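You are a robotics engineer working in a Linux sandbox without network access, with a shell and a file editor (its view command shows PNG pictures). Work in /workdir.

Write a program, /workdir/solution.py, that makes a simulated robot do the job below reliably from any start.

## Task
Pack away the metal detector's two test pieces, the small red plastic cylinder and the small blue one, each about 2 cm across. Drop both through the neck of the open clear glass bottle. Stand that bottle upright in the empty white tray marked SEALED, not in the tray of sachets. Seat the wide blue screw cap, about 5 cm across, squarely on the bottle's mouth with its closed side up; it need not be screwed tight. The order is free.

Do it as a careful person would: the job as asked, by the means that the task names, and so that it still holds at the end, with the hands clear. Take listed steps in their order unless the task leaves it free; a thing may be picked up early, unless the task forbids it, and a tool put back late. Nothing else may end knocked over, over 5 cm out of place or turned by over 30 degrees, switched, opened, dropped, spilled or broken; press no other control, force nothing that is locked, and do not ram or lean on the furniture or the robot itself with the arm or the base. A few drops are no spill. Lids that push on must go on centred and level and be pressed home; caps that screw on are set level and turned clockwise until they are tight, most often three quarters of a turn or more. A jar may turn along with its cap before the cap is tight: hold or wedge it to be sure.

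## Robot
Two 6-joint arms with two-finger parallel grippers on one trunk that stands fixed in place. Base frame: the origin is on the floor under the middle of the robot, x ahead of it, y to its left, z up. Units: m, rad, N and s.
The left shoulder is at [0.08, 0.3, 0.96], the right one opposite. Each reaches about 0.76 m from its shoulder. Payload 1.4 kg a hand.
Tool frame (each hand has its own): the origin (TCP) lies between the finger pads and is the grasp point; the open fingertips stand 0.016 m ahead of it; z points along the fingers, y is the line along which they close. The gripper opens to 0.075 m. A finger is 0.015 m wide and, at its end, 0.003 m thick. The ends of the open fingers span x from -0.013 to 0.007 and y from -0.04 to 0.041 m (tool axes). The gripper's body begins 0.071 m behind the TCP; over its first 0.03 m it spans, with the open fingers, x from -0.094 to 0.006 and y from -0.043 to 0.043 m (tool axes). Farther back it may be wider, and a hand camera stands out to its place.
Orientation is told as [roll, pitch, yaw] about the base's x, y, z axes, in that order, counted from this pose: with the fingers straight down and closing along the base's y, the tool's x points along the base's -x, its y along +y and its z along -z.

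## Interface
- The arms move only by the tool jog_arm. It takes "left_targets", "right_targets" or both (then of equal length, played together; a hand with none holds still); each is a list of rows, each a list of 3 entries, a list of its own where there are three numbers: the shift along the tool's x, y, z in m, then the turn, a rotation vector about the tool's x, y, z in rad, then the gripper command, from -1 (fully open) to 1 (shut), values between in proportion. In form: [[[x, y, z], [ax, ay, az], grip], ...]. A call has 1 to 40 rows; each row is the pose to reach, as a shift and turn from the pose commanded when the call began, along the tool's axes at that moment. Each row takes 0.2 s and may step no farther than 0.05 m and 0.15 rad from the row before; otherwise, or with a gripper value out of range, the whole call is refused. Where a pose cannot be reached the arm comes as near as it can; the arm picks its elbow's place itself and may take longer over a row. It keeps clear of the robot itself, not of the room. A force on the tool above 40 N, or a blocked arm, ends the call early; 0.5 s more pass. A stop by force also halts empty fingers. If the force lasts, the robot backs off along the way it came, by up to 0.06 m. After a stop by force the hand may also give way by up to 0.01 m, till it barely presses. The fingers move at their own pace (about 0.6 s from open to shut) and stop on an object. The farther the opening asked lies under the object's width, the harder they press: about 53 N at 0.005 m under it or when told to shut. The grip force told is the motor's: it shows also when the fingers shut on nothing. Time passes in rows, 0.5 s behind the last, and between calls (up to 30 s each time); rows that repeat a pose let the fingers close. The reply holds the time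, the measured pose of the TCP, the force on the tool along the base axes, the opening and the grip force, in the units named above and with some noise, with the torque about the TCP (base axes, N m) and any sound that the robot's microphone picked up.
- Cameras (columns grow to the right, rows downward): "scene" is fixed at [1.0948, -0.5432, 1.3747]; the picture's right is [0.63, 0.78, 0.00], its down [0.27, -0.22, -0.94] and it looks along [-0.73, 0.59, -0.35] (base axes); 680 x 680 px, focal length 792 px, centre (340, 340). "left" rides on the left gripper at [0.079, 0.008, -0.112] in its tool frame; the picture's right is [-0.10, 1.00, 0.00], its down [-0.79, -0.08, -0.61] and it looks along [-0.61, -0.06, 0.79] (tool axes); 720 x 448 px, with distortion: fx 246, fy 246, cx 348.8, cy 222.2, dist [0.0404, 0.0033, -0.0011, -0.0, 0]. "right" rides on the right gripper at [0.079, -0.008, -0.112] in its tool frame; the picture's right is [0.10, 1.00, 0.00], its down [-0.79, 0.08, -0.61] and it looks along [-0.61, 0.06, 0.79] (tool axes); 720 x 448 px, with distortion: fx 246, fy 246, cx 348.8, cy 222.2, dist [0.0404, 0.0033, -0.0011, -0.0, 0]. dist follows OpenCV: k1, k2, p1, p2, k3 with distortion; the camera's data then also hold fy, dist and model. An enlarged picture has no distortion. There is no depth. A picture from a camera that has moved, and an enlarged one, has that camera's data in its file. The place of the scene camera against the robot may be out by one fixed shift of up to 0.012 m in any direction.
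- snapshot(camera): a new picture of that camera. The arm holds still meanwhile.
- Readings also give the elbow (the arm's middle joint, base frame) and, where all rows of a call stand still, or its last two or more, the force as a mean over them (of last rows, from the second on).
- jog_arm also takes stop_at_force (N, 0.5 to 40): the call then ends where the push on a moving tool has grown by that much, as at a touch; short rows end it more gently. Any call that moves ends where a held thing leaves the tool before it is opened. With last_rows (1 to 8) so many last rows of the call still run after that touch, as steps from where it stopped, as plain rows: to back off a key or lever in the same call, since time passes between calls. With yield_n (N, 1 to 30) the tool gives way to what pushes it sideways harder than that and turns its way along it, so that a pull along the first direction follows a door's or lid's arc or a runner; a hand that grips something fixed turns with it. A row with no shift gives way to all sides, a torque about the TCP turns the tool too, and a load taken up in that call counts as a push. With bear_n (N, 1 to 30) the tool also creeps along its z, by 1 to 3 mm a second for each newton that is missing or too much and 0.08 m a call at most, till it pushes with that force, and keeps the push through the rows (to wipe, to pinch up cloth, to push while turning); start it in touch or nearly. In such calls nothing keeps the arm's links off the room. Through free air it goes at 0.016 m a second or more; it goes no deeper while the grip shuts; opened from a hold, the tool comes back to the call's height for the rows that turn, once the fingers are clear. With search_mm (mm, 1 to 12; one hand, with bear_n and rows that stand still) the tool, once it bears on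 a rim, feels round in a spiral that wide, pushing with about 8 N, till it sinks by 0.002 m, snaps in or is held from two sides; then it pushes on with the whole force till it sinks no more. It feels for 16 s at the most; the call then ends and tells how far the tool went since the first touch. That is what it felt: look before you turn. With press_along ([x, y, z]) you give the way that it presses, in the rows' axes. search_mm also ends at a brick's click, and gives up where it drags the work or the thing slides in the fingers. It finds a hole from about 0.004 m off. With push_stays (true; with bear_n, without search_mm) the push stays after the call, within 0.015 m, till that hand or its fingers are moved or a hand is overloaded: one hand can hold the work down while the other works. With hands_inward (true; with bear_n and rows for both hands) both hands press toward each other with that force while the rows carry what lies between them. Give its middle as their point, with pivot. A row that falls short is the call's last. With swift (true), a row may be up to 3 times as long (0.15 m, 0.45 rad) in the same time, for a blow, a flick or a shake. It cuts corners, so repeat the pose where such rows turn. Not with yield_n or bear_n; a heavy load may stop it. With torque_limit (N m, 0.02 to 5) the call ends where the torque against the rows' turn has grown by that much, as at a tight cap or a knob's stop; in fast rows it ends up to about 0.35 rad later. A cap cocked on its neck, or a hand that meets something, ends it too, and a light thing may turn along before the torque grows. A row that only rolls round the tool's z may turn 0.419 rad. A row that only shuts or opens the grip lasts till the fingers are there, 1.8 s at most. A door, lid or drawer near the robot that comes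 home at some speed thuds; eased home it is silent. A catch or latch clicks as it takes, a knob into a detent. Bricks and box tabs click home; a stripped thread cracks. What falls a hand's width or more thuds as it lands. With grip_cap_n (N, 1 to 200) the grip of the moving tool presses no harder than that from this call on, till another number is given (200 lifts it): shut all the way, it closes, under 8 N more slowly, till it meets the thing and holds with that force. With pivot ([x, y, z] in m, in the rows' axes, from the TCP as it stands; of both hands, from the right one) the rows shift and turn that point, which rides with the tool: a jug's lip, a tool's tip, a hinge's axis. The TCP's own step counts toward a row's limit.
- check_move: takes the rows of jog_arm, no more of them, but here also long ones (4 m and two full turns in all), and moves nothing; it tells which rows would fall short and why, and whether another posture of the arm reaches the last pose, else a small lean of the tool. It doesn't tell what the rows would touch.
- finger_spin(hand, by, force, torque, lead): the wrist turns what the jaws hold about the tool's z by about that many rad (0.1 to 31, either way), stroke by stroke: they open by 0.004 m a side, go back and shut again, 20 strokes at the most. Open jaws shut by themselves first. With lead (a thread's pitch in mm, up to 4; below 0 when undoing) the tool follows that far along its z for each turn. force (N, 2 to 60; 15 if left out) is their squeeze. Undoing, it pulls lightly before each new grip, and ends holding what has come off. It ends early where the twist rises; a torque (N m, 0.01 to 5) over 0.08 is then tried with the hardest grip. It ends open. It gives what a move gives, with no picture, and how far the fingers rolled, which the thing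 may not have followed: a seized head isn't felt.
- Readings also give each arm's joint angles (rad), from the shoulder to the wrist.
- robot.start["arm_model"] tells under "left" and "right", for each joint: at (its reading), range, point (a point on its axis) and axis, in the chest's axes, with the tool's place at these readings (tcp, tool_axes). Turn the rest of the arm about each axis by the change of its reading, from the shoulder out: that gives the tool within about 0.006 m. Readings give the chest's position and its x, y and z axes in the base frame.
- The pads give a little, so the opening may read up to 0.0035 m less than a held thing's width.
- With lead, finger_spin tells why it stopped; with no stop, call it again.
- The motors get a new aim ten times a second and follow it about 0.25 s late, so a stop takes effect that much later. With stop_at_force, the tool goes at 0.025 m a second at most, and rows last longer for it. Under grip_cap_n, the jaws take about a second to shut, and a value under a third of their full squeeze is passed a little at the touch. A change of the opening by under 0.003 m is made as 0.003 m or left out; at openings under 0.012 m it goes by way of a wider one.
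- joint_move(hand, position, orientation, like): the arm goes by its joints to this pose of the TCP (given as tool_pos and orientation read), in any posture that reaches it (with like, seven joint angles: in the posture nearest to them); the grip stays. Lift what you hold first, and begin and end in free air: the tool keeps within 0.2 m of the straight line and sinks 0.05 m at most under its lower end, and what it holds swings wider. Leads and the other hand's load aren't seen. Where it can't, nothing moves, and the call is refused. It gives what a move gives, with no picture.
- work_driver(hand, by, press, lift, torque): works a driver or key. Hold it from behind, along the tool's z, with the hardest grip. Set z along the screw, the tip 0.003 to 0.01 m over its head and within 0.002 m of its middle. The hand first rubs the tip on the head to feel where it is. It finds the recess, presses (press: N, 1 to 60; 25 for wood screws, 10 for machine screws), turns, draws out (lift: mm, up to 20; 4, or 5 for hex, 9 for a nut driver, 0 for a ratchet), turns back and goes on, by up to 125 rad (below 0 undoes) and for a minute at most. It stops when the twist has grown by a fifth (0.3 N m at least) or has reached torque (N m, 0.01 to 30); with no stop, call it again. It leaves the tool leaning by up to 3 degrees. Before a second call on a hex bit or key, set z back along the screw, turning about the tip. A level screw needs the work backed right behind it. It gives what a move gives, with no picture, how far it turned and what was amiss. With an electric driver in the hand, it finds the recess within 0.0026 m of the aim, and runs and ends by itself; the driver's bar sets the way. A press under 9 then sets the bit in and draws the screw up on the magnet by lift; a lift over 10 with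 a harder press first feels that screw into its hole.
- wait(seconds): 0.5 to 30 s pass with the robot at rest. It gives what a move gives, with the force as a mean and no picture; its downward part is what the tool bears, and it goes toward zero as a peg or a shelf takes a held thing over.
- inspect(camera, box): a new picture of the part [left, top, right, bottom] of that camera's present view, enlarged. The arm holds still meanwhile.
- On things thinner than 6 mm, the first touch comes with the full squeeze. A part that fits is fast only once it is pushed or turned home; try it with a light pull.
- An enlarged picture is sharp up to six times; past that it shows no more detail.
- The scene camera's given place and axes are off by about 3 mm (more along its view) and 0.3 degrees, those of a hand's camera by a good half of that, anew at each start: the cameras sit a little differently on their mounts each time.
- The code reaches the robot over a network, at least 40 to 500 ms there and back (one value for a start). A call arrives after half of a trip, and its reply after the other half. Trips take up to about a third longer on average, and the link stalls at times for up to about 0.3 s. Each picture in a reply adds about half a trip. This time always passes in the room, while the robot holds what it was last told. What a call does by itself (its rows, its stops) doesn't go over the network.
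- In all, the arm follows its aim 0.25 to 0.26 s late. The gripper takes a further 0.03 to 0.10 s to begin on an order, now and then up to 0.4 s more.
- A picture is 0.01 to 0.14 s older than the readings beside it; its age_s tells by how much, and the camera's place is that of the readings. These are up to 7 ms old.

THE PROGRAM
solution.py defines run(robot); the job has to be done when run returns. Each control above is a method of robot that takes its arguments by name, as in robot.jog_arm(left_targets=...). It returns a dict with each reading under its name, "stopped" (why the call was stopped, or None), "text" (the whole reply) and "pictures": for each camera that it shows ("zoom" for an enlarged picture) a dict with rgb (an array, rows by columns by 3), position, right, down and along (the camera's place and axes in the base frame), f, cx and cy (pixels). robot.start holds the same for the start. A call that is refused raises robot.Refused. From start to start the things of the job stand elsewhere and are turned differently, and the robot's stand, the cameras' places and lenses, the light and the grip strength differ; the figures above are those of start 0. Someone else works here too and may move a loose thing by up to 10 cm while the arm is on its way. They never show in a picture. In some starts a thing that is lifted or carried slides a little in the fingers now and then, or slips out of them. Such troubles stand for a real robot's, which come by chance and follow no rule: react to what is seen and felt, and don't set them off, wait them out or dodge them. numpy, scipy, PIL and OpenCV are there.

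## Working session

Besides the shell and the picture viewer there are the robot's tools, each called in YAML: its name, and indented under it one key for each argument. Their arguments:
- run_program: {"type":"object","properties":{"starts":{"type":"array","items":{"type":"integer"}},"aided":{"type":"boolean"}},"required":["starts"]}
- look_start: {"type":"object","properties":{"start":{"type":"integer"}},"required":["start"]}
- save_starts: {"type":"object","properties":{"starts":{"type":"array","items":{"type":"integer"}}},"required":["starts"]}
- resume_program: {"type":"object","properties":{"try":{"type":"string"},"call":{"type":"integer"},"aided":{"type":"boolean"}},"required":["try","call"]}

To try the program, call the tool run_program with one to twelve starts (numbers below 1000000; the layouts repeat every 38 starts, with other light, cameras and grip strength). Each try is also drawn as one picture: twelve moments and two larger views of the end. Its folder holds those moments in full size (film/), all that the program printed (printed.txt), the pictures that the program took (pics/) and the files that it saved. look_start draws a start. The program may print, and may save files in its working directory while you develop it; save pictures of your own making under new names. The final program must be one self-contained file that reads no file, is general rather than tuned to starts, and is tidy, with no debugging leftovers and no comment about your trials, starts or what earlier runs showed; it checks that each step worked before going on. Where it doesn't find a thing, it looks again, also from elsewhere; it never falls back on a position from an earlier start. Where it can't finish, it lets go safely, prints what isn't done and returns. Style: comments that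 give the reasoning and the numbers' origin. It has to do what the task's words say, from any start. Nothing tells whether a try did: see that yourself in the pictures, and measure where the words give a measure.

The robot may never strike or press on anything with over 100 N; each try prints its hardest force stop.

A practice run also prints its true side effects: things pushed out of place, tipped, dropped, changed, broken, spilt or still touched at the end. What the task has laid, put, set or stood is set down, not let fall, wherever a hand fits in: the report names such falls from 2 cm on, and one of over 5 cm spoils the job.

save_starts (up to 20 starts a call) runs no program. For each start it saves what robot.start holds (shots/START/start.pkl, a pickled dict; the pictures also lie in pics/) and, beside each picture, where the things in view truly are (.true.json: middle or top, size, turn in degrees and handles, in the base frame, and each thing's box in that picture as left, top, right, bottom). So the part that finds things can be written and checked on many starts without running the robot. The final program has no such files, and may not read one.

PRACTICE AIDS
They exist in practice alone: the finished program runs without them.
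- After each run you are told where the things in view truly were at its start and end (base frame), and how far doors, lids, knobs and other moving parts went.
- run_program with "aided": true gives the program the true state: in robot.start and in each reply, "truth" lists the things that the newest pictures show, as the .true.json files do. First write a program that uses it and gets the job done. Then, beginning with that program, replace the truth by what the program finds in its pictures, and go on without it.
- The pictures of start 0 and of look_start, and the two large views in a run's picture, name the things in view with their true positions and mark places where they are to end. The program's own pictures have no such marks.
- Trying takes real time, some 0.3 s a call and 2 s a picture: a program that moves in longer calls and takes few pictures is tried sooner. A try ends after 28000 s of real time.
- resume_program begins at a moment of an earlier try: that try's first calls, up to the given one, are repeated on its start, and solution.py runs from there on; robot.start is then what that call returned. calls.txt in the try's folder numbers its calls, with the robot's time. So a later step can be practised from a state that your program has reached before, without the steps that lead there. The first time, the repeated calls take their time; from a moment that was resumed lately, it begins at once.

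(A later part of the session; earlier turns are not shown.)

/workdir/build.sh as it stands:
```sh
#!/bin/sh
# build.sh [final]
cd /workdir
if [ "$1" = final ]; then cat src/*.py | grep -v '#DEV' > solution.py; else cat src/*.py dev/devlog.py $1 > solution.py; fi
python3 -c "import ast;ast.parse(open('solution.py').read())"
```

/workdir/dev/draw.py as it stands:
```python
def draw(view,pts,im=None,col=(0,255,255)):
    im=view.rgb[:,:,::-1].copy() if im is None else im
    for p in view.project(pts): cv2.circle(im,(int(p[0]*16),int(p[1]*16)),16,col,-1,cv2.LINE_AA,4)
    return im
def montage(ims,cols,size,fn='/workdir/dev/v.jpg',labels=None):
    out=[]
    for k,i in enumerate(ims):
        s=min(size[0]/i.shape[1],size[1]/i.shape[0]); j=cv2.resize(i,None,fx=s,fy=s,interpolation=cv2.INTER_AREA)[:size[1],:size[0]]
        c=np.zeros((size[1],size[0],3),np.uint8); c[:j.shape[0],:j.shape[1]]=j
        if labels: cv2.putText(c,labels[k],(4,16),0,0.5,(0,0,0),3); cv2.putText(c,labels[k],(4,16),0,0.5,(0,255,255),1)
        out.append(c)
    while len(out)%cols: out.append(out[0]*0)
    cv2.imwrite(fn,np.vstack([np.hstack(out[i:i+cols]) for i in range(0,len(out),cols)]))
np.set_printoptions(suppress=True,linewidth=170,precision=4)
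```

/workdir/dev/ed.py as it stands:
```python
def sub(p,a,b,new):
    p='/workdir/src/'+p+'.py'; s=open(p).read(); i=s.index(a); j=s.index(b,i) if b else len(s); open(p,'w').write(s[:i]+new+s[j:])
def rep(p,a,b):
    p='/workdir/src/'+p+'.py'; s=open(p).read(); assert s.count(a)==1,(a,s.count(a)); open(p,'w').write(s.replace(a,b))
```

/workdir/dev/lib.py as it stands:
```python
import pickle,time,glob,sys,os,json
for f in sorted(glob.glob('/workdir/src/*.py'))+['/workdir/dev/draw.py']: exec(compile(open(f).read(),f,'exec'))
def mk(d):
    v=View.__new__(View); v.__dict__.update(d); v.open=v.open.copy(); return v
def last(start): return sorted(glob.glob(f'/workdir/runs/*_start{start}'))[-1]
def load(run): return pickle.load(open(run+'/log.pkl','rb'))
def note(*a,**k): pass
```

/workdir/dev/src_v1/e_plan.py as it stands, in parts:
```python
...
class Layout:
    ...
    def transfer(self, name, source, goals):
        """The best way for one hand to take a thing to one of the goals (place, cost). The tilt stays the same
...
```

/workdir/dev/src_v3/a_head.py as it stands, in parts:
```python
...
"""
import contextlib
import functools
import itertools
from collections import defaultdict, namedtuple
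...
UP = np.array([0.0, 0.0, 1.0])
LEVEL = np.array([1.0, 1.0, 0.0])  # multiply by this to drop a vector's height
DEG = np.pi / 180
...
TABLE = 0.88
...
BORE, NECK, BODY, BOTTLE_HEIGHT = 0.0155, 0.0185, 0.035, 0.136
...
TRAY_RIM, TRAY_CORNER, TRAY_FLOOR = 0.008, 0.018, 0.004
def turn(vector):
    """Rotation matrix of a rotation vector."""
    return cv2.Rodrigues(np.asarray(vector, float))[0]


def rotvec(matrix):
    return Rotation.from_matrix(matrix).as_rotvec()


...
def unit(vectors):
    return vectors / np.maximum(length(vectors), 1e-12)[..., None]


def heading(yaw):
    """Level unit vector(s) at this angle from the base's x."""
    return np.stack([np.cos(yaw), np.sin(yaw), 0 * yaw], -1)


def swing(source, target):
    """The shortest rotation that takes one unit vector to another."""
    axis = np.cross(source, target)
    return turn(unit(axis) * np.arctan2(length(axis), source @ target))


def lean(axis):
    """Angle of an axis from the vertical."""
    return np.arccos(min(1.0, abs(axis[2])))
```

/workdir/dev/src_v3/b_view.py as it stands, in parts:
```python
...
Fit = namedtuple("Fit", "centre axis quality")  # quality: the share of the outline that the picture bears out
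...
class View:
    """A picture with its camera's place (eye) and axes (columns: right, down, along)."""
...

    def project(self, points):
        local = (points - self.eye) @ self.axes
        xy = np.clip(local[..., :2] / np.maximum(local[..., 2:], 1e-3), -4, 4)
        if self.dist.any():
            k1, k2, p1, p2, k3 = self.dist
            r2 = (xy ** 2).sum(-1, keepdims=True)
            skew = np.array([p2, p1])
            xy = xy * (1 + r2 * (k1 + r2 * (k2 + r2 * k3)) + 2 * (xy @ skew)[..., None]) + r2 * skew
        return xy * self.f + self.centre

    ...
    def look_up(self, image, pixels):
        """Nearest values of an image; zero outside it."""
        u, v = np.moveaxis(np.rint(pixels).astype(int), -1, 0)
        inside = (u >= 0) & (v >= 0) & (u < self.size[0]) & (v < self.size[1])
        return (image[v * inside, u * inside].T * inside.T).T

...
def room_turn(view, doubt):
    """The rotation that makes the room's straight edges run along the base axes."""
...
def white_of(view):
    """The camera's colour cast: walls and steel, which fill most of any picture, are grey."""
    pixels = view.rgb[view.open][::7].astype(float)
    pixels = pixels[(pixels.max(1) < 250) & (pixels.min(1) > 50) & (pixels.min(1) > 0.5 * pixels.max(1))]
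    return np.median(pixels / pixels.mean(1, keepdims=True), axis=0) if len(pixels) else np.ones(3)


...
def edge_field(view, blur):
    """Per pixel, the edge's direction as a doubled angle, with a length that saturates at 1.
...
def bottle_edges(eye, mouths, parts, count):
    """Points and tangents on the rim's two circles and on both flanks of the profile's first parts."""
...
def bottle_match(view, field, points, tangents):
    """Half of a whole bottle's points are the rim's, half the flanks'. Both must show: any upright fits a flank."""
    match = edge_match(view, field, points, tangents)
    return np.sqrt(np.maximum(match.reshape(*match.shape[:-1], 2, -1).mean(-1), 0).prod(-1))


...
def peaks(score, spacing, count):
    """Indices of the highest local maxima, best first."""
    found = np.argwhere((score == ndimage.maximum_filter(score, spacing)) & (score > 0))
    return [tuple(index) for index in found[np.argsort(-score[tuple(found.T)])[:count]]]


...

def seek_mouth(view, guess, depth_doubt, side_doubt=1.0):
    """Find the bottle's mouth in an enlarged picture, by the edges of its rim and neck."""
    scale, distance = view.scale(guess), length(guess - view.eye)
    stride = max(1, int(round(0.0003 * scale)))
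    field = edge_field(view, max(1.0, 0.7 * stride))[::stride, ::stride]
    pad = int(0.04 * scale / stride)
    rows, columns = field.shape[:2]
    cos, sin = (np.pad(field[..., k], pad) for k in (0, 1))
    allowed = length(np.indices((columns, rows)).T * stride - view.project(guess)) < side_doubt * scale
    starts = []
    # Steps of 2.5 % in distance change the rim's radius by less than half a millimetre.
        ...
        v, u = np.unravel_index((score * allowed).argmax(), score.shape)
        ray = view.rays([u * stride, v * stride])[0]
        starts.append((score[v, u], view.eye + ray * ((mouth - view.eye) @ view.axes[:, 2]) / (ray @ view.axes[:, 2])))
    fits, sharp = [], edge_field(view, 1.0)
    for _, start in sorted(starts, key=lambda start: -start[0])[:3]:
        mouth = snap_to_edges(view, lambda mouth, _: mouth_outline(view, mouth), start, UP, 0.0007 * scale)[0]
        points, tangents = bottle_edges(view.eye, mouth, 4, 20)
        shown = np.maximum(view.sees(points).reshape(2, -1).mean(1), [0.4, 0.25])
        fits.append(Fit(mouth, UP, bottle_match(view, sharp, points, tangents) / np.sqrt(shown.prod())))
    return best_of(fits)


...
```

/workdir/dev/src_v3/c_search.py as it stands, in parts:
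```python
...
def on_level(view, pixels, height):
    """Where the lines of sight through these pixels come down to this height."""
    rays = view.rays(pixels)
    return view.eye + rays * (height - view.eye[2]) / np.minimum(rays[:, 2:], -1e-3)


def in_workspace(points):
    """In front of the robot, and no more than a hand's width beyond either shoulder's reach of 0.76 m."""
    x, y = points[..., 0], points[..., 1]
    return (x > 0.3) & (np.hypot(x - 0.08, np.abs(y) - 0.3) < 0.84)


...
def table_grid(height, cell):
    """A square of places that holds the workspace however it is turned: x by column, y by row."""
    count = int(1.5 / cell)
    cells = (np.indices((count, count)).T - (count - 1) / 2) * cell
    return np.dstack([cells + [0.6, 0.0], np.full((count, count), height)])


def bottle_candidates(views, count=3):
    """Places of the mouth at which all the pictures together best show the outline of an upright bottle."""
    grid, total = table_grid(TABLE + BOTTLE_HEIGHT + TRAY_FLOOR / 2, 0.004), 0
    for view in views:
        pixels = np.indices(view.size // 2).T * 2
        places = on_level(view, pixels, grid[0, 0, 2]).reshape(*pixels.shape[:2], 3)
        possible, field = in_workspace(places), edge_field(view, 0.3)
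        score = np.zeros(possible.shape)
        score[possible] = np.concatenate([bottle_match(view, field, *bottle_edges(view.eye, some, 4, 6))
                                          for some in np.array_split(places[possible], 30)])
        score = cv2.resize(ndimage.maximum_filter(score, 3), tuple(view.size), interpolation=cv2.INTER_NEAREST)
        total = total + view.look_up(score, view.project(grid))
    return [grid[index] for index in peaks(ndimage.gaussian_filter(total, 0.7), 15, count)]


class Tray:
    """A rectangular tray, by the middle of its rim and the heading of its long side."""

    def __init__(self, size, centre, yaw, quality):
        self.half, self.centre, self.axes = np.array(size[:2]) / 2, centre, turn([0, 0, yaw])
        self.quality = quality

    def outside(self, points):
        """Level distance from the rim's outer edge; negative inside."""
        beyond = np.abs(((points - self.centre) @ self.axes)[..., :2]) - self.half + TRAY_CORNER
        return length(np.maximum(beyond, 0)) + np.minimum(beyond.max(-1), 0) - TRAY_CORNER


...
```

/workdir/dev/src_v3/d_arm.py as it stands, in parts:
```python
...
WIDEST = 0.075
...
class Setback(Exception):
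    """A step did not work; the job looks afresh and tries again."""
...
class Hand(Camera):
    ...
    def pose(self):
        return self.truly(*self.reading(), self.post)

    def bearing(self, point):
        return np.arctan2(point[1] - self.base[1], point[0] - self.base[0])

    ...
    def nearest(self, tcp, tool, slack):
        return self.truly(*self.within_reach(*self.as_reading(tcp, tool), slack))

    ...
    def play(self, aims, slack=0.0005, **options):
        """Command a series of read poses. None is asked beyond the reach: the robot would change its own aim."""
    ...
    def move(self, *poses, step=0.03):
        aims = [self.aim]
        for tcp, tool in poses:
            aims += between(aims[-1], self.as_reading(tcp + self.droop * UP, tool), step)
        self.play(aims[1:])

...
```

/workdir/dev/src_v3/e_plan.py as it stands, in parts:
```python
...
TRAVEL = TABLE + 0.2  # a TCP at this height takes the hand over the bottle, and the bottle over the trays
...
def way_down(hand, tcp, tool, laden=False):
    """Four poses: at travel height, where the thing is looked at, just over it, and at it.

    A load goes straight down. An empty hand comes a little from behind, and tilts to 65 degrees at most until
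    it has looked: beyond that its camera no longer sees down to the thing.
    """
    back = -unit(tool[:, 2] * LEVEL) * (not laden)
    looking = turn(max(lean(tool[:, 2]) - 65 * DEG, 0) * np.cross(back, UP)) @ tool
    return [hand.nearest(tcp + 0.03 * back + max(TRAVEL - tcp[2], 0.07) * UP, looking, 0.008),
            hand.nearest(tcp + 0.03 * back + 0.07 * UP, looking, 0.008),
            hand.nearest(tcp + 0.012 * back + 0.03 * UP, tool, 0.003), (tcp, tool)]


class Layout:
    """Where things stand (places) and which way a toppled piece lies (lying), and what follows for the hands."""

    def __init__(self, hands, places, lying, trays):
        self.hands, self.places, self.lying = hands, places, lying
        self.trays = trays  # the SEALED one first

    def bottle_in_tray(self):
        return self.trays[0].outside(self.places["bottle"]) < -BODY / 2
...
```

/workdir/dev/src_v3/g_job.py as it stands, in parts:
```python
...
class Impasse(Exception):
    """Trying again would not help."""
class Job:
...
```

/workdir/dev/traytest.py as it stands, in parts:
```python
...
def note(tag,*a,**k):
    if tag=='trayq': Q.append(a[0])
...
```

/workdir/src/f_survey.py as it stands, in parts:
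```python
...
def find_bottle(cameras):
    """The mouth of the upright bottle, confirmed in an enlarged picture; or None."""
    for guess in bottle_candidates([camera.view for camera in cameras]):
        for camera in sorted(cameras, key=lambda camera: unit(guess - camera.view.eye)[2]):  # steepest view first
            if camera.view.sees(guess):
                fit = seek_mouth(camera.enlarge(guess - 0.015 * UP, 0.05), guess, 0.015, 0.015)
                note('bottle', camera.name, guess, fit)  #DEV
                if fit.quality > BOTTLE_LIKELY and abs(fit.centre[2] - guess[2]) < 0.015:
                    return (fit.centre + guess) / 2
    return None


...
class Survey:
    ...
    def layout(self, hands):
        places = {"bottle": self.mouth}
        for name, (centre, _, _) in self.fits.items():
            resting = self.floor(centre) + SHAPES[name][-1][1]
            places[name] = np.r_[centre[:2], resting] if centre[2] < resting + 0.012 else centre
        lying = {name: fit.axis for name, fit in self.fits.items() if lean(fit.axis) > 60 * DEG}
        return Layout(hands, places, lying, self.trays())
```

View /workdir/runs/035_start22/film.png

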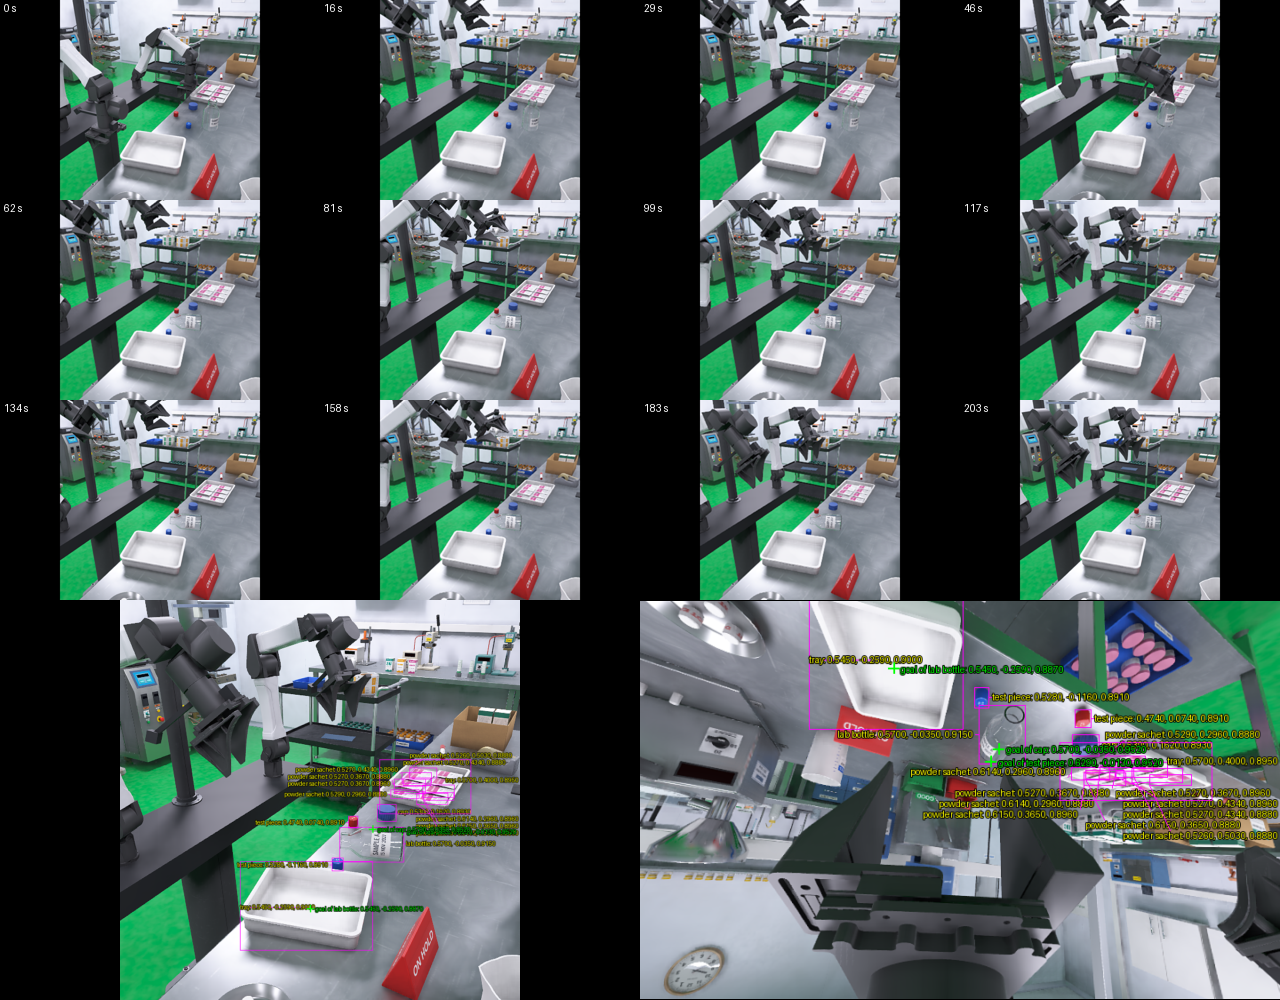

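```bash
cd /workdir && python3 - <<'E'
exec(open('dev/ed.py').read())
sub('e_plan','''    A load goes straight down. An empty''','''class Layout''','''    A load goes straight down, and is kept upright against the wrist's sag of 2.2 rad to the metre of droop.
    An empty hand comes a little from behind, and tilts to 65 degrees at most until it has looked: beyond that
    its camera no longer sees down to the thing.
    """
    back = -unit(tool[:, 2] * LEVEL) * (not laden)
    braced = turn(2.2 * hand.droop * np.cross(heading(hand.bearing(tcp)), UP)) @ tool
    looking = turn(max(lean(tool[:, 2]) - 65 * DEG, 0) * np.cross(back, UP)) @ braced
    return [hand.nearest(tcp + 0.03 * back + max(TRAVEL - tcp[2], 0.07) * UP, looking, 0.008),
            hand.nearest(tcp + 0.03 * back + 0.07 * UP, looking, 0.008),
            hand.nearest(tcp + 0.012 * back + 0.03 * UP, braced, 0.003), (tcp, tool)]


''')
E
./build.sh; ls dev; python3 - <<'E'
import pickle
s=pickle.load(open('/workdir/shots/0/start.pkl','rb')); print(s['arm_model']['left']['range'], s['arm_model']['left']['at'])
try:
    import mujoco; print('mj')
except Exception as e: print(e)
E
```

```text
base.py
capstat.py
data.py
devlog.py
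draw.py
drift.py
e1.py
e10.py
e11.py
e12.py
e2.py
e3.py
e4.py
e5.py
e6.py
e7.py
e8.py
e9.py
ed.py
fitk.py
lib.py
m0.jpg
m12.jpg
m18.jpg
m6.jpg
margins.py
mc.py
old_arm.py
parse.py
pathtest.py
plantest.py
sfm.py
show.sh
src_v1
src_v2
src_v3
summ.py
t_drop.py
t_force.py
traytest.py
traytest2.py
v.jpg
v2.jpg
views.pkl
[[-2.58309, 3.01942], [-1.53589, 2.05949], [0.0, 0.0], [0.03491, 3.05433], [-1.53589, 1.53589], [0.03491, 3.10669], [-2.05949, 2.05949]] [0.00646, 0.13928, 0.0, 2.0663, 0.93829, 1.56451, -0.00384]
mj
```

run_program:
  starts: [22,24]
  aided: true

```text
start 22: the program ran to its end; ended at 292 s after 210 calls; force stops 0; side effects: none; picture: runs/036_start22/film.png
truly, at the start (base frame, m): test piece middle [0.581, -0.023, 0.891], turned -174.0 degrees; lab bottle middle [0.664, 0.025, 0.948], turned 63.0 degrees; test piece middle [0.486, 0.043, 0.891], turned 144.0 degrees; tray middle [0.545, -0.259, 0.9], turned -164.0 degrees; cap middle [0.53, 0.162, 0.893], turned 90.0 degrees; powder sachet middle [0.529, 0.296, 0.888], turned 89.0 degrees; powder sachet middle [0.527, 0.367, 0.888], turned 88.0 degrees; powder sachet middle [0.527, 0.367, 0.896], turned 87.0 degrees; powder sachet middle [0.527, 0.434, 0.888], turned 93.0 degrees; powder sachet middle [0.527, 0.434, 0.896], turned 90.0 degrees; tray middle [0.57, 0.4, 0.895], turned -90.0 degrees; powder sachet middle [0.614, 0.296, 0.896], turned 92.0 degrees; powder sachet middle [0.615, 0.365, 0.888], turned 89.0 degrees; powder sachet middle [0.615, 0.365, 0.896], turned 90.0 degrees; powder sachet middle [0.526, 0.503, 0.888], turned 91.0 degrees; powder sachet middle [0.614, 0.434, 0.888], turned 89.0 degrees
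truly, at the end (base frame, m): lab bottle middle [0.536, -0.261, 0.952], turned 39.0 degrees; tray middle [0.545, -0.259, 0.9], turned -164.0 degrees; cap middle [0.536, -0.261, 1.017], turned 51.0 degrees
truly, parts that move: metal detector reject flap turns from 0 (shut) to 50 (open) degrees: -0 at the start, -0 to -0 on the way, -0 at the end; metal detector main switch turns from 0 (shut) to 90 (open) degrees: 0 at the start, 0 to 0 on the way, 0 at the end
Done.

start 24: the program ran to its end; ended at 259 s after 211 calls; force stops 0; side effects: none; picture: runs/036_start24/film.png
truly, at the start (base frame, m): test piece middle [0.498, -0.05, 0.891], turned -69.0 degrees; lab bottle middle [0.681, -0.056, 0.948], turned -71.0 degrees; test piece middle [0.55, -0.053, 0.891], turned 48.0 degrees; tray middle [0.584, -0.232, 0.9], turned -85.0 degrees; cap middle [0.53, 0.08, 0.893], turned 90.0 degrees; powder sachet middle [0.529, 0.346, 0.888], turned 89.0 degrees; powder sachet middle [0.527, 0.417, 0.888], turned 88.0 degrees; powder sachet middle [0.527, 0.417, 0.896], turned 87.0 degrees; powder sachet middle [0.614, 0.346, 0.896], turned 92.0 degrees; powder sachet middle [0.527, 0.484, 0.888], turned 93.0 degrees; powder sachet middle [0.527, 0.484, 0.896], turned 90.0 degrees; desiccant canister middle [0.579, -0.431, 0.894], turned 80.0 degrees; tray middle [0.57, 0.45, 0.895], turned -90.0 degrees; powder sachet middle [0.615, 0.415, 0.888], turned 89.0 degrees; powder sachet middle [0.615, 0.415, 0.896], turned 90.0 degrees; desiccant canister middle [0.578, -0.472, 0.894], turned -72.0 degrees
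truly, at the end (base frame, m): lab bottle middle [0.578, -0.231, 0.952], turned -85.0 degrees; tray middle [0.584, -0.232, 0.9], turned -85.0 degrees; cap middle [0.578, -0.231, 1.017], turned 56.0 degrees
truly, parts that move: metal detector main switch turns from 0 (shut) to 90 (open) degrees: 0 at the start, 0 to 0 on the way, 0 at the end; metal detector reject flap turns from 0 (shut) to 50 (open) degrees: -0 at the start, -0 to -0 on the way, -0 at the end; metal detector reset button slides from 0 (shut) to 3 (open) mm: -0 at the start, -0 to -0 on the way, -0 at the end
Done.
```

```bash
cd /workdir && for r in runs/036*; do grep -A8 'grip bottle 0.03' $r/notes.txt | grep -vE 'tray' | cut -c1-130; done; ls runs/035_start22/pics | grep -E 'left|right|scene' | grep png | tr '\n' ' '; echo; ls runs/032_start93/pics | grep -E 'left|right|scene' | grep png | tr '\n' ' '; sed -n 25,60p runs/035_start24/calls.txt | tr '\n' ';'
```

```text
34 t46 grip bottle 0.0368 [0.317,1.295,-0.629] [-1.7,6.3,-0.2]
35 t49 . r 8 [0.664,0.019,1.055] [-3.2,-2.3,-19.2] [-28.3,53.0,-2.4] 0.0368
36 t50 . r 4 [0.649,0.014,1.072] [-0.2,1.3,-45.8] [-48.5,94.3,2.1] 0.0368
37 t54 . r 15 [0.542,-0.264,1.093] [-5.0,0.2,-24.4] [-2.8,85.2,-0.2] 0.0368
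38 t54   TRUE lab bottle (0.537 -0.262 1.034) 1
40 t58 . r 1 [0.542,-0.264,1.093] [-4.9,0.1,-24.5] [-3.2,85.2,-1.1] 0.0368
41 t60 . r 7 [0.537,-0.264,1.049] [-10.0,0.3,-20.6] [-1.6,68.4,-3.1] 0.0368
34 t40 grip bottle 0.037 [-0.563,0.266,0.894] [5.3,-1.8,-0.0]
35 t42 . r 8 [0.671,-0.06,1.054] [-5.9,-2.4,-24.7] [-27.4,65.7,-1.6] 0.037
36 t44 . r 4 [0.656,-0.066,1.082] [-1.6,-1.1,-38.3] [-35.2,88.5,0.2] 0.037
37 t46 . r 10 [0.576,-0.231,1.096] [-3.4,1.6,-26.4] [-16.4,87.0,-1.8] 0.037
38 t46   TRUE lab bottle (0.579 -0.229 1.032) 1
40 t50 . r 1 [0.576,-0.231,1.096] [-3.3,1.5,-26.7] [-16.4,87.0,-1.8] 0.037
41 t52 . r 7 [0.57,-0.232,1.055] [-8.6,0.7,-19.2] [-11.8,60.2,-0.9] 0.037
000_left.png 000_right.png 000_scene.png 010_left.png 011_right.png 012_scene.png 032_right.png 049_left.png 050_right.png 051_scene.png 085_left.png 086_right.png 087_scene.png 112_left.png 113_right.png 114_scene.png 141_left.png 143_right.png 144_scene.png 178_left.png 179_right.png 180_scene.png 205_left.png 206_right.png 207_scene.png 
000_left.png 000_right.png 000_scene.png 009_left.png 010_right.png 011_scene.png 033_left.png 034_right.png 035_scene.png 051_left.png 052_right.png 053_scene.png 069_left.png 087_left.png 088_right.png 089_scene.png 119_left.png 120_right.png 121_scene.png 148_left.png 149_right.png 150_scene.png 177_left.png 178_right.png 179_scene.png 208_left.png 209_right.png 211_scene.png 239_left.png 240_right.png 241_scene.png 25 31.7 s jog_arm;26 31.8 s snapshot;27 32.1 s inspect;28 34.1 s jog_arm;29 35.0 s jog_arm;30 36.2 s jog_arm;31 37.1 s jog_arm;32 37.9 s jog_arm;33 38.8 s jog_arm;34 40.2 s jog_arm;35 42.9 s jog_arm;36 43.8 s joint_move;37 45.4 s jog_arm;38 46.9 s jog_arm;39 48.3 s jog_arm;40 52.7 s jog_arm;41 53.6 s joint_move;42 53.7 s snapshot;43 53.9 s snapshot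;44 54.1 s snapshot;45 54.3 s inspect;46 54.5 s inspect;47 54.8 s inspect;48 55.0 s inspect;49 55.2 s inspect;50 55.5 s inspect;51 55.7 s inspect;52 56.0 s inspect;53 56.2 s inspect;54 56.4 s inspect;55 56.7 s inspect;56 62.4 s inspect;57 67.2 s jog_arm;58 68.2 s jog_arm;59 68.3 s snapshot;60 68.5 s inspect;
```

```bash
cd /workdir && python3 - <<'E'
exec(open('dev/ed.py').read())
rep('a_head','import contextlib\n','import contextlib\nimport copy\n')
rep('b_view','''    def project(self, points):''','''    def turned(self, rotation):
        """The same picture of a world that is turned by this rotation."""
        view = copy.copy(self)
        view.eye, view.axes = rotation @ self.eye, rotation @ self.axes
        return view

    def project(self, points):''')
rep('b_view','''def seek_mouth(view, guess, depth_doubt, side_doubt=1.0):
    """Find the bottle's mouth in an enlarged picture, by the edges of its rim and neck."""
''','''def seek_mouth(view, guess, depth_doubt, side_doubt, axis=UP):
    """Find the bottle's mouth in an enlarged picture, by the edges of its rim and neck."""
    upright = swing(axis, UP)
    view, guess = view.turned(upright), upright @ guess
''')
rep('b_view','''fits.append(Fit(mouth, UP, bottle_match''','''fits.append(Fit(mouth @ upright, axis, bottle_match''')
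sub('c_search','def bottle_candidates','class Tray','''def bottle_candidates(views, height, axes, count=3):
    """The mouth's places at this height, and the axes, at which all the pictures together best show the bottle."""
    grid = table_grid(height, 0.004)
    total = np.zeros((len(axes), *grid.shape[:2]))
    for view in views:
        pixels = np.indices(view.size // 2).T * 2
        places = on_level(view, pixels, height).reshape(*pixels.shape[:2], 3)
        possible, field = in_workspace(places), edge_field(view, 0.3)
        for axis, layer in zip(axes, total):
            upright = swing(axis, UP)
            turned, score = view.turned(upright), np.zeros(possible.shape)
            score[possible] = np.concatenate([bottle_match(turned, field, *bottle_edges(turned.eye, some, 4, 6))
                                              for some in np.array_split(places[possible] @ upright.T, 30)])
            score = cv2.resize(ndimage.maximum_filter(score, 3), tuple(view.size), interpolation=cv2.INTER_NEAREST)
            layer += ndimage.gaussian_filter(view.look_up(score, view.project(grid)), 0.7)
    return [(grid[index], axes[total.argmax(0)[index]]) for index in peaks(total.max(0), 15, count)]


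''')
E
cat > dev/lietest.py <<'E'
exec(open('/workdir/dev/lib.py').read())
def ld(f):
    j=json.load(open(f[:-3]+'json')); j['rgb']=cv2.imread(f)[:,:,::-1]
    v=View(j); v.white=white_of(v)
    if 'scene' not in f:
        R=room_turn(v,5*DEG); tcp=v.eye+.137*v.axes[:,2]; v.axes=R@v.axes; v.eye=tcp+R@(v.eye-tcp)
    return v
ims=[]
for r,ns in (('035_start22',('049','050','051')),('032_start93',('087','088','089'))):
    vs=[ld(glob.glob(f'runs/{r}/pics/{n}_*.png')[0]) for n in ns]
    t=time.time(); c=bottle_candidates(vs,TABLE+.138,[UP]); print(time.time()-t)
    t=time.time(); c=bottle_candidates(vs,TABLE+BODY,heading(np.arange(150,211,6)*DEG)); print(time.time()-t,c)
    for v in vs:
        g,a=c[0]; R=swing(a,UP); p=bottle_edges(R@v.eye,R@g,4,6)[0]@R
        u,w=v.project(g-.06*a).astype(int); im=cv2.resize(v.rgb[w-70:w+70,u-70:u+70,::-1],None,fx=3,fy=3)
        for q in v.project(p): cv2.circle(im,(int((q[0]-u+70.5)*3),int((q[1]-w+70.5)*3)),1,(0,0,255),-1)
        ims.append(im)
montage(ims,3,(420,420))
E
python3 dev/lietest.py
```

```text
2.426987409591675
21.224473237991333 [(array([0.48 , 0.344, 0.915]), array([-0.9781, -0.2079,  0.    ])), (array([ 0.436, -0.236,  0.915]), array([-0.9781, -0.2079,  0.    ])), (array([ 0.5  , -0.06 ,  0.915]), array([-0.9135, -0.4067,  0.    ]))]
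2.1662650108337402
19.13301396369934 [(array([ 0.488, -0.072,  0.915]), array([-0.9781,  0.2079,  0.    ])), (array([0.432, 0.452, 0.915]), array([-0.9945,  0.1045,  0.    ])), (array([0.404, 0.272, 0.915]), array([-0.9511,  0.309 ,  0.    ]))]
```

View /workdir/dev/v.jpg

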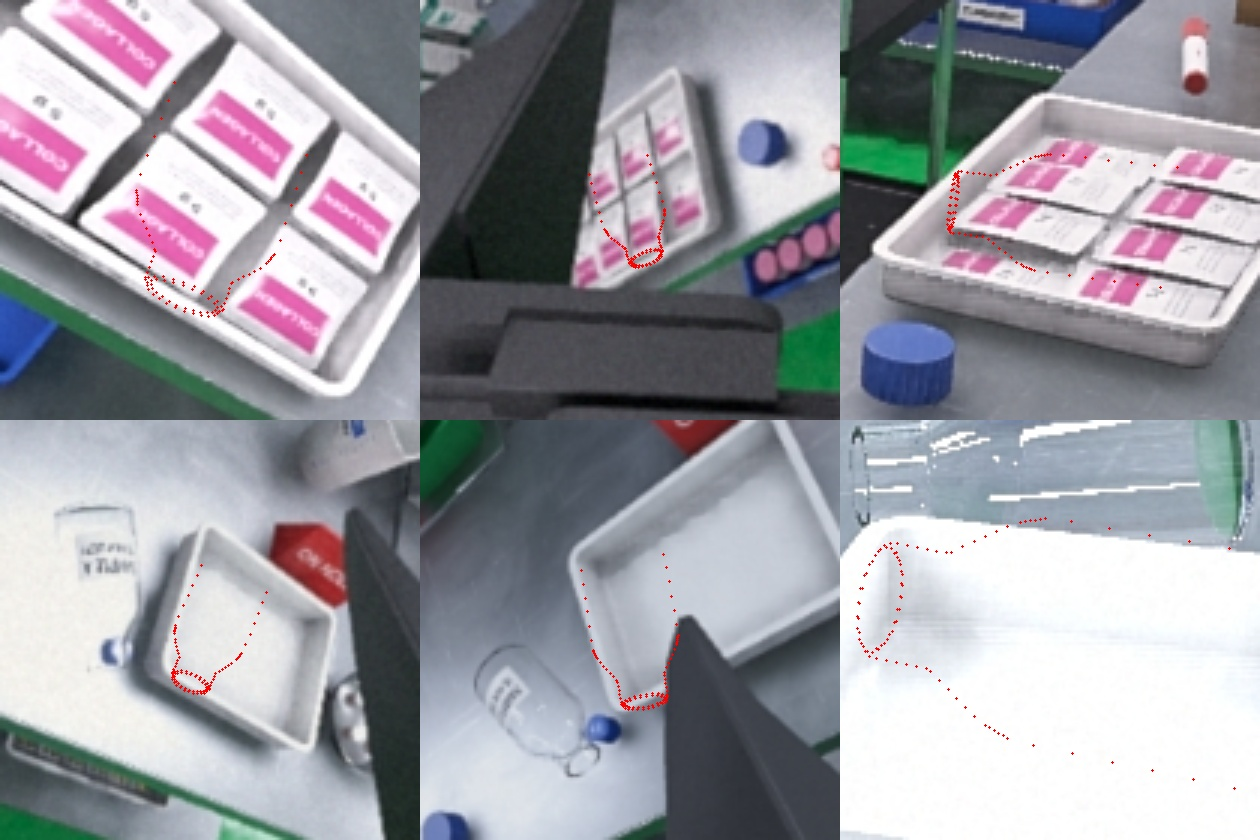

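```bash
cd /workdir && python3 - <<'E'
exec(open('dev/ed.py').read())
rep('f_survey','''    for guess in bottle_candidates([camera.view for camera in cameras]):''','''    for guess, _ in bottle_candidates([camera.view for camera in cameras], TABLE + BOTTLE_HEIGHT + TRAY_FLOOR / 2, [UP]):''')
E
cat > dev/t_fall.py <<'E'

_pick=Job.pick; _fell=[]
def pick(self,name,transfer):
    _pick(self,name,transfer)
    if name=='bottle' and not _fell:
        _fell.append(1); h=transfer.hand
        tcp,tool=h.pose(); rng=np.random.default_rng(int(tcp[0]*1e6))
        a=h.bearing(tcp)+rng.uniform(-.7,.7)
        R=turn(np.cross(heading(a),UP)*.42)
        p=self.layout.places['bottle']
        h.move((p+.035*UP-.03*heading(a),R@tool),step=.01)
        h.gap=WIDEST; h.play([h.aim]*3); h.droop=0
        h.robot.wait(seconds=2)
        raise Setback('TEST FALL')
Job.pick=pick
E
cat > dev/t_views.py <<'E'

def find_bottle2(cameras,*a,_f=find_bottle):
    if not _fell: return _f(cameras,*a)
    for c in cameras: note('.look',c.name,view=c.view)
    _fell.append(1)
    if len(_fell)==3: raise Impasse('test')
find_bottle=find_bottle2
E
./build.sh "dev/t_fall.py dev/t_views.py"
```

```text
(no output)
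```

run_program:
  starts: [22,93,20,26,117,123]
  aided: true

```text
start 22: the program ran to its end; ended at 90 s after 77 calls; force stops 0; side effects: lab bottle tipped; lab bottle/cap lies loose on lab bottle, it isn't pressed or screwed on; lab bottle was dropped, not set down; picture: runs/037_start22/film.png
truly, at the start (base frame, m): test piece middle [0.581, -0.023, 0.891], turned -174.0 degrees; lab bottle middle [0.664, 0.025, 0.948], turned 63.0 degrees; test piece middle [0.486, 0.043, 0.891], turned 144.0 degrees; tray middle [0.545, -0.259, 0.9], turned -164.0 degrees; cap middle [0.53, 0.162, 0.893], turned 90.0 degrees; powder sachet middle [0.529, 0.296, 0.888], turned 89.0 degrees; powder sachet middle [0.527, 0.367, 0.888], turned 88.0 degrees; powder sachet middle [0.527, 0.367, 0.896], turned 87.0 degrees; powder sachet middle [0.527, 0.434, 0.888], turned 93.0 degrees; powder sachet middle [0.527, 0.434, 0.896], turned 90.0 degrees; tray middle [0.57, 0.4, 0.895], turned -90.0 degrees; powder sachet middle [0.614, 0.296, 0.896], turned 92.0 degrees; powder sachet middle [0.615, 0.365, 0.888], turned 89.0 degrees; powder sachet middle [0.615, 0.365, 0.896], turned 90.0 degrees; powder sachet middle [0.526, 0.503, 0.888], turned 91.0 degrees; powder sachet middle [0.614, 0.434, 0.888], turned 89.0 degrees
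truly, at the end (base frame, m): test piece middle [0.581, -0.023, 0.891], turned -174.0 degrees; lab bottle middle [0.729, 0.118, 0.915], turned 143.0 degrees; test piece middle [0.486, 0.043, 0.891], turned 144.0 degrees; tray middle [0.545, -0.259, 0.9], turned -164.0 degrees; cap middle [0.53, 0.162, 0.893], turned 90.0 degrees; powder sachet middle [0.529, 0.296, 0.888], turned 89.0 degrees; powder sachet middle [0.614, 0.296, 0.896], turned 92.0 degrees; powder sachet middle [0.527, 0.367, 0.896], turned 87.0 degrees; powder sachet middle [0.614, 0.296, 0.888], turned 92.0 degrees; powder sachet middle [0.527, 0.367, 0.888], turned 88.0 degrees; powder sachet middle [0.615, 0.365, 0.896], turned 90.0 degrees; powder sachet middle [0.615, 0.365, 0.888], turned 89.0 degrees
truly, parts that move: metal detector reject flap turns from 0 (shut) to 50 (open) degrees: -0 at the start, -0 to -0 on the way, -0 at the end; metal detector main switch turns from 0 (shut) to 90 (open) degrees: 0 at the start, 0 to 0 on the way, 0 at the end
Trying again: TEST FALL.
Giving up: test.
Not done: the red piece is not in the bottle; the blue piece is not in the bottle; the bottle is not in the SEALED tray; the cap is not seated.

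start 93: the program ran to its end; ended at 79 s after 82 calls; force stops 0; side effects: lab bottle/cap lies loose on lab bottle, it isn't pressed or screwed on; picture: runs/037_start93/film.png
truly, at the start (base frame, m): test piece middle [0.491, 0.02, 0.891], turned -6.0 degrees; lab bottle middle [0.646, 0.137, 0.948], turned -109.0 degrees; test piece middle [0.466, 0.116, 0.891], turned 36.0 degrees; tray middle [0.561, -0.144, 0.9], turned 87.0 degrees; cap middle [0.48, 0.22, 0.893], turned 90.0 degrees; desiccant canister middle [0.529, -0.331, 0.894], turned 80.0 degrees; powder sachet middle [0.479, 0.446, 0.888], turned 89.0 degrees; desiccant dish middle [0.55, -0.35, 0.891], turned 90.0 degrees; desiccant canister middle [0.571, -0.331, 0.894], turned 66.0 degrees; powder sachet middle [0.477, 0.517, 0.888], turned 88.0 degrees; powder sachet middle [0.477, 0.517, 0.896], turned 87.0 degrees; powder sachet middle [0.564, 0.446, 0.888], turned 92.0 degrees; powder sachet middle [0.564, 0.446, 0.896], turned 92.0 degrees; pill bottle middle [0.53, -0.53, 0.929], turned 46.0 degrees; tray middle [0.52, 0.55, 0.895], turned -90.0 degrees; powder sachet middle [0.477, 0.584, 0.888], turned 93.0 degrees
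truly, at the end (base frame, m): test piece middle [0.491, 0.02, 0.891], turned -6.0 degrees; lab bottle middle [0.658, 0.122, 0.948], turned -109.0 degrees; test piece middle [0.466, 0.116, 0.891], turned 36.0 degrees; tray middle [0.561, -0.144, 0.9], turned 87.0 degrees; cap middle [0.48, 0.22, 0.893], turned 90.0 degrees; desiccant canister middle [0.529, -0.331, 0.894], turned 80.0 degrees; desiccant canister middle [0.571, -0.331, 0.894], turned 66.0 degrees; desiccant dish middle [0.55, -0.35, 0.891], turned 90.0 degrees
truly, parts that move: metal detector reject flap turns from 0 (shut) to 50 (open) degrees: -0 at the start, -0 to -0 on the way, -0 at the end; metal detector main switch turns from 0 (shut) to 90 (open) degrees: 0 at the start, 0 to 0 on the way, 0 at the end; metal detector reset button slides from 0 (shut) to 3 (open) mm: -0 at the start, -0 to -0 on the way, -0 at the end
Trying again: TEST FALL.
Giving up: test.
Not done: the red piece is not in the bottle; the blue piece is not in the bottle; the bottle is not in the SEALED tray; the cap is not seated.

start 20: the program ran to its end; ended at 112 s after 87 calls; force stops 0; side effects: lab bottle tipped; lab bottle/cap lies loose on lab bottle, it isn't pressed or screwed on; lab bottle was dropped, not set down; picture: runs/037_start20/film.png
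truly, at the start (base frame, m): test piece middle [0.587, -0.033, 0.891], turned -99.0 degrees; lab bottle middle [0.765, 0.035, 0.948], turned 19.0 degrees; test piece middle [0.526, 0.057, 0.891], turned -171.0 degrees; tray middle [0.61, -0.199, 0.9], turned 156.0 degrees; cap middle [0.58, 0.149, 0.893], turned 90.0 degrees; powder sachet middle [0.579, 0.296, 0.888], turned 89.0 degrees; powder sachet middle [0.577, 0.367, 0.888], turned 88.0 degrees; powder sachet middle [0.577, 0.367, 0.896], turned 87.0 degrees; powder sachet middle [0.577, 0.434, 0.888], turned 93.0 degrees; powder sachet middle [0.577, 0.434, 0.896], turned 90.0 degrees; tray middle [0.62, 0.4, 0.895], turned -90.0 degrees; powder sachet middle [0.664, 0.296, 0.896], turned 92.0 degrees; powder sachet middle [0.576, 0.503, 0.888], turned 91.0 degrees; powder sachet middle [0.665, 0.365, 0.888], turned 89.0 degrees; powder sachet middle [0.665, 0.365, 0.896], turned 90.0 degrees; desiccant canister middle [0.629, -0.481, 0.894], turned 80.0 degrees
truly, at the end (base frame, m): test piece middle [0.587, -0.033, 0.891], turned -99.0 degrees; lab bottle middle [0.879, -0.012, 0.915], turned 68.0 degrees; test piece middle [0.526, 0.057, 0.891], turned -171.0 degrees; tray middle [0.61, -0.199, 0.9], turned 156.0 degrees; cap middle [0.58, 0.149, 0.893], turned 90.0 degrees; powder sachet middle [0.579, 0.296, 0.888], turned 89.0 degrees; powder sachet middle [0.577, 0.367, 0.896], turned 87.0 degrees; powder sachet middle [0.577, 0.367, 0.888], turned 88.0 degrees; powder sachet middle [0.664, 0.296, 0.896], turned 92.0 degrees
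truly, parts that move: metal detector reject flap turns from 0 (shut) to 50 (open) degrees: -0 at the start, -0 to -0 on the way, -0 at the end; metal detector main switch turns from 0 (shut) to 90 (open) degrees: 0 at the start, 0 to 0 on the way, 0 at the end; metal detector reset button slides from 0 (shut) to 3 (open) mm: -0 at the start, -0 to -0 on the way, -0 at the end; tag printer print key slides from 0 (shut) to 3 (open) mm: -0 at the start, -0 to -0 on the way, -0 at the end
Trying again: TEST FALL.
Giving up: test.
Not done: the red piece is not in the bottle; the blue piece is not in the bottle; the bottle is not in the SEALED tray; the cap is not seated.

start 26: the program ran to its end; ended at 96 s after 76 calls; force stops 0; side effects: lab bottle tipped; lab bottle/cap lies loose on lab bottle, it isn't pressed or screwed on; picture: runs/037_start26/film.png
truly, at the start (base frame, m): test piece middle [0.608, 0.014, 0.891], turned 26.0 degrees; lab bottle middle [0.638, 0.163, 0.948], turned -130.0 degrees; test piece middle [0.495, 0.022, 0.891], turned -140.0 degrees; tray middle [0.57, -0.215, 0.9], turned -170.0 degrees; cap middle [0.53, 0.2, 0.893], turned 90.0 degrees; powder sachet middle [0.529, 0.296, 0.888], turned 89.0 degrees; powder sachet middle [0.527, 0.434, 0.896], turned 90.0 degrees; tray middle [0.57, 0.4, 0.895], turned -90.0 degrees; powder sachet middle [0.614, 0.296, 0.896], turned 92.0 degrees; powder sachet middle [0.526, 0.503, 0.888], turned 91.0 degrees; powder sachet middle [0.614, 0.434, 0.888], turned 89.0 degrees; powder sachet middle [0.614, 0.434, 0.896], turned 89.0 degrees; desiccant canister middle [0.579, -0.481, 0.894], turned 80.0 degrees; desiccant dish middle [0.6, -0.5, 0.891], turned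 90.0 degrees; desiccant canister middle [0.578, -0.522, 0.894], turned -72.0 degrees; desiccant canister middle [0.621, -0.481, 0.894], turned 66.0 degrees
truly, at the end (base frame, m): test piece middle [0.608, 0.014, 0.891], turned 26.0 degrees; lab bottle middle [0.768, 0.174, 0.915], turned -87.0 degrees; test piece middle [0.495, 0.022, 0.891], turned -140.0 degrees; tray middle [0.57, -0.215, 0.9], turned -170.0 degrees; cap middle [0.53, 0.2, 0.893], turned 90.0 degrees; powder sachet middle [0.529, 0.296, 0.888], turned 89.0 degrees; powder sachet middle [0.614, 0.296, 0.896], turned 92.0 degrees; powder sachet middle [0.527, 0.367, 0.896], turned 87.0 degrees; powder sachet middle [0.614, 0.296, 0.888], turned 92.0 degrees; powder sachet middle [0.527, 0.367, 0.888], turned 88.0 degrees; powder sachet middle [0.615, 0.365, 0.896], turned 90.0 degrees; powder sachet middle [0.615, 0.365, 0.888], turned 89.0 degrees; tray middle [0.57, 0.4, 0.895], turned -90.0 degrees; powder sachet middle [0.527, 0.434, 0.896], turned 90.0 degrees; powder sachet middle [0.527, 0.434, 0.888], turned 93.0 degrees
Trying again: TEST FALL.
Giving up: test.
Not done: the red piece is not in the bottle; the blue piece is not in the bottle; the bottle is not in the SEALED tray; the cap is not seated.

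start 117: the program ran to its end; ended at 78 s after 73 calls; force stops 0; side effects: lab bottle/cap lies loose on lab bottle, it isn't pressed or screwed on; picture: runs/037_start117/film.png
truly, at the start (base frame, m): test piece middle [0.614, -0.015, 0.891], turned 150.0 degrees; lab bottle middle [0.715, 0.084, 0.948], turned 108.0 degrees; test piece middle [0.478, 0.129, 0.891], turned -157.0 degrees; tray middle [0.545, -0.142, 0.9], turned 171.0 degrees; cap middle [0.53, 0.169, 0.893], turned 90.0 degrees; powder sachet middle [0.529, 0.296, 0.888], turned 89.0 degrees; powder sachet middle [0.527, 0.367, 0.896], turned 87.0 degrees; powder sachet middle [0.527, 0.434, 0.896], turned 90.0 degrees; tray middle [0.57, 0.4, 0.895], turned -90.0 degrees; powder sachet middle [0.614, 0.296, 0.896], turned 92.0 degrees; powder sachet middle [0.615, 0.365, 0.896], turned 90.0 degrees; powder sachet middle [0.526, 0.503, 0.888], turned 91.0 degrees; powder sachet middle [0.614, 0.434, 0.888], turned 89.0 degrees; powder sachet middle [0.614, 0.434, 0.896], turned 89.0 degrees; desiccant canister middle [0.579, -0.481, 0.894], turned 80.0 degrees; desiccant dish middle [0.6, -0.5, 0.891], turned 90.0 degrees
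truly, at the end (base frame, m): test piece middle [0.614, -0.015, 0.891], turned 150.0 degrees; lab bottle middle [0.741, 0.075, 0.948], turned 106.0 degrees; test piece middle [0.478, 0.129, 0.891], turned -157.0 degrees; tray middle [0.545, -0.142, 0.9], turned 171.0 degrees; cap middle [0.53, 0.169, 0.893], turned 90.0 degrees; powder sachet middle [0.529, 0.296, 0.888], turned 89.0 degrees; powder sachet middle [0.614, 0.296, 0.896], turned 92.0 degrees; powder sachet middle [0.527, 0.367, 0.896], turned 87.0 degrees; powder sachet middle [0.614, 0.296, 0.888], turned 92.0 degrees; powder sachet middle [0.527, 0.367, 0.888], turned 88.0 degrees; powder sachet middle [0.615, 0.365, 0.896], turned 90.0 degrees; powder sachet middle [0.615, 0.365, 0.888], turned 89.0 degrees; tray middle [0.57, 0.4, 0.895], turned -90.0 degrees; powder sachet middle [0.527, 0.434, 0.896], turned 90.0 degrees
truly, parts that move: metal detector reject flap turns from 0 (shut) to 50 (open) degrees: -0 at the start, -0 to -0 on the way, -0 at the end; tag printer print key slides from 0 (shut) to 3 (open) mm: -0 at the start, -0 to -0 on the way, -0 at the end
Trying again: TEST FALL.
Giving up: test.
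Not done: the red piece is not in the bottle; the blue piece is not in the bottle; the bottle is not in the SEALED tray; the cap is not seated.

start 123: the program ran to its end; ended at 85 s after 74 calls; force stops 0; side effects: lab bottle tipped; lab bottle/cap lies loose on lab bottle, it isn't pressed or screwed on; lab bottle was dropped, not set down; picture: runs/037_start123/film.png
truly, at the start (base frame, m): test piece middle [0.531, 0.222, 0.891], turned 94.0 degrees; lab bottle middle [0.766, 0.188, 0.948], turned 8.0 degrees; test piece middle [0.631, 0.241, 0.891], turned 81.0 degrees; tray middle [0.559, -0.027, 0.9], turned 92.0 degrees; cap middle [0.58, 0.291, 0.893], turned 90.0 degrees; powder sachet middle [0.579, 0.396, 0.888], turned 89.0 degrees; powder sachet middle [0.577, 0.467, 0.888], turned 88.0 degrees; desiccant canister middle [0.629, -0.381, 0.894], turned 80.0 degrees; powder sachet middle [0.577, 0.467, 0.896], turned 87.0 degrees; desiccant canister middle [0.628, -0.422, 0.894], turned -72.0 degrees; desiccant dish middle [0.65, -0.4, 0.891], turned 90.0 degrees; powder sachet middle [0.664, 0.396, 0.896], turned 92.0 degrees; desiccant canister middle [0.671, -0.381, 0.894], turned 66.0 degrees; powder sachet middle [0.577, 0.534, 0.888], turned 93.0 degrees; powder sachet middle [0.577, 0.534, 0.896], turned 90.0 degrees; tray middle [0.62, 0.5, 0.895], turned -90.0 degrees
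truly, at the end (base frame, m): test piece middle [0.531, 0.222, 0.891], turned 94.0 degrees; lab bottle middle [0.884, 0.158, 0.915], turned 76.0 degrees; test piece middle [0.631, 0.241, 0.891], turned 81.0 degrees; tray middle [0.559, -0.027, 0.9], turned 92.0 degrees; cap middle [0.58, 0.291, 0.893], turned 90.0 degrees; powder sachet middle [0.579, 0.396, 0.888], turned 89.0 degrees
truly, parts that move: metal detector reject flap turns from 0 (shut) to 50 (open) degrees: -0 at the start, -0 to -0 on the way, -0 at the end; tag printer print key slides from 0 (shut) to 3 (open) mm: -0 at the start, -0 to -0 on the way, -0 at the end; metal detector main switch turns from 0 (shut) to 90 (open) degrees: 0 at the start, 0 to 0 on the way, 0 at the end; metal detector reset button slides from 0 (shut) to 3 (open) mm: -0 at the start, -0 to -0 on the way, -0 at the end
Trying again: TEST FALL.
Giving up: test.
Not done: the red piece is not in the bottle; the blue piece is not in the bottle; the bottle is not in the SEALED tray; the cap is not seated.
```

```bash
cd /workdir && cat > dev/t_dropb.py <<'E'

_pick=Job.pick; _fell=[]
def _truth(h):
    return [(t['centre'],t['tilt']) for t in h.robot.snapshot(camera=h.name)['truth'] if t['name']=='lab bottle']
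def pick(self,name,transfer):
    _pick(self,name,transfer)
    h=transfer.hand; a=_truth(h); tcp,tool=h.pose()
    pitch=rotvec(tool@transfer.pick_tool.T)@turn([0,0,h.bearing(tcp)])/DEG
    h.gap=.045; h.play([h.aim]*3); h.droop=0
    h.robot.wait(seconds=2); b=_truth(h)
    print(a,pitch[:2].round(1),b)
    _fell.append(1)
    if len(_fell)==5 or not b or b[0][1]>30: raise Impasse('test')
    raise Setback('T')
Job.pick=pick
E
./build.sh "dev/t_dropb.py"
```

```text
(no output)
```

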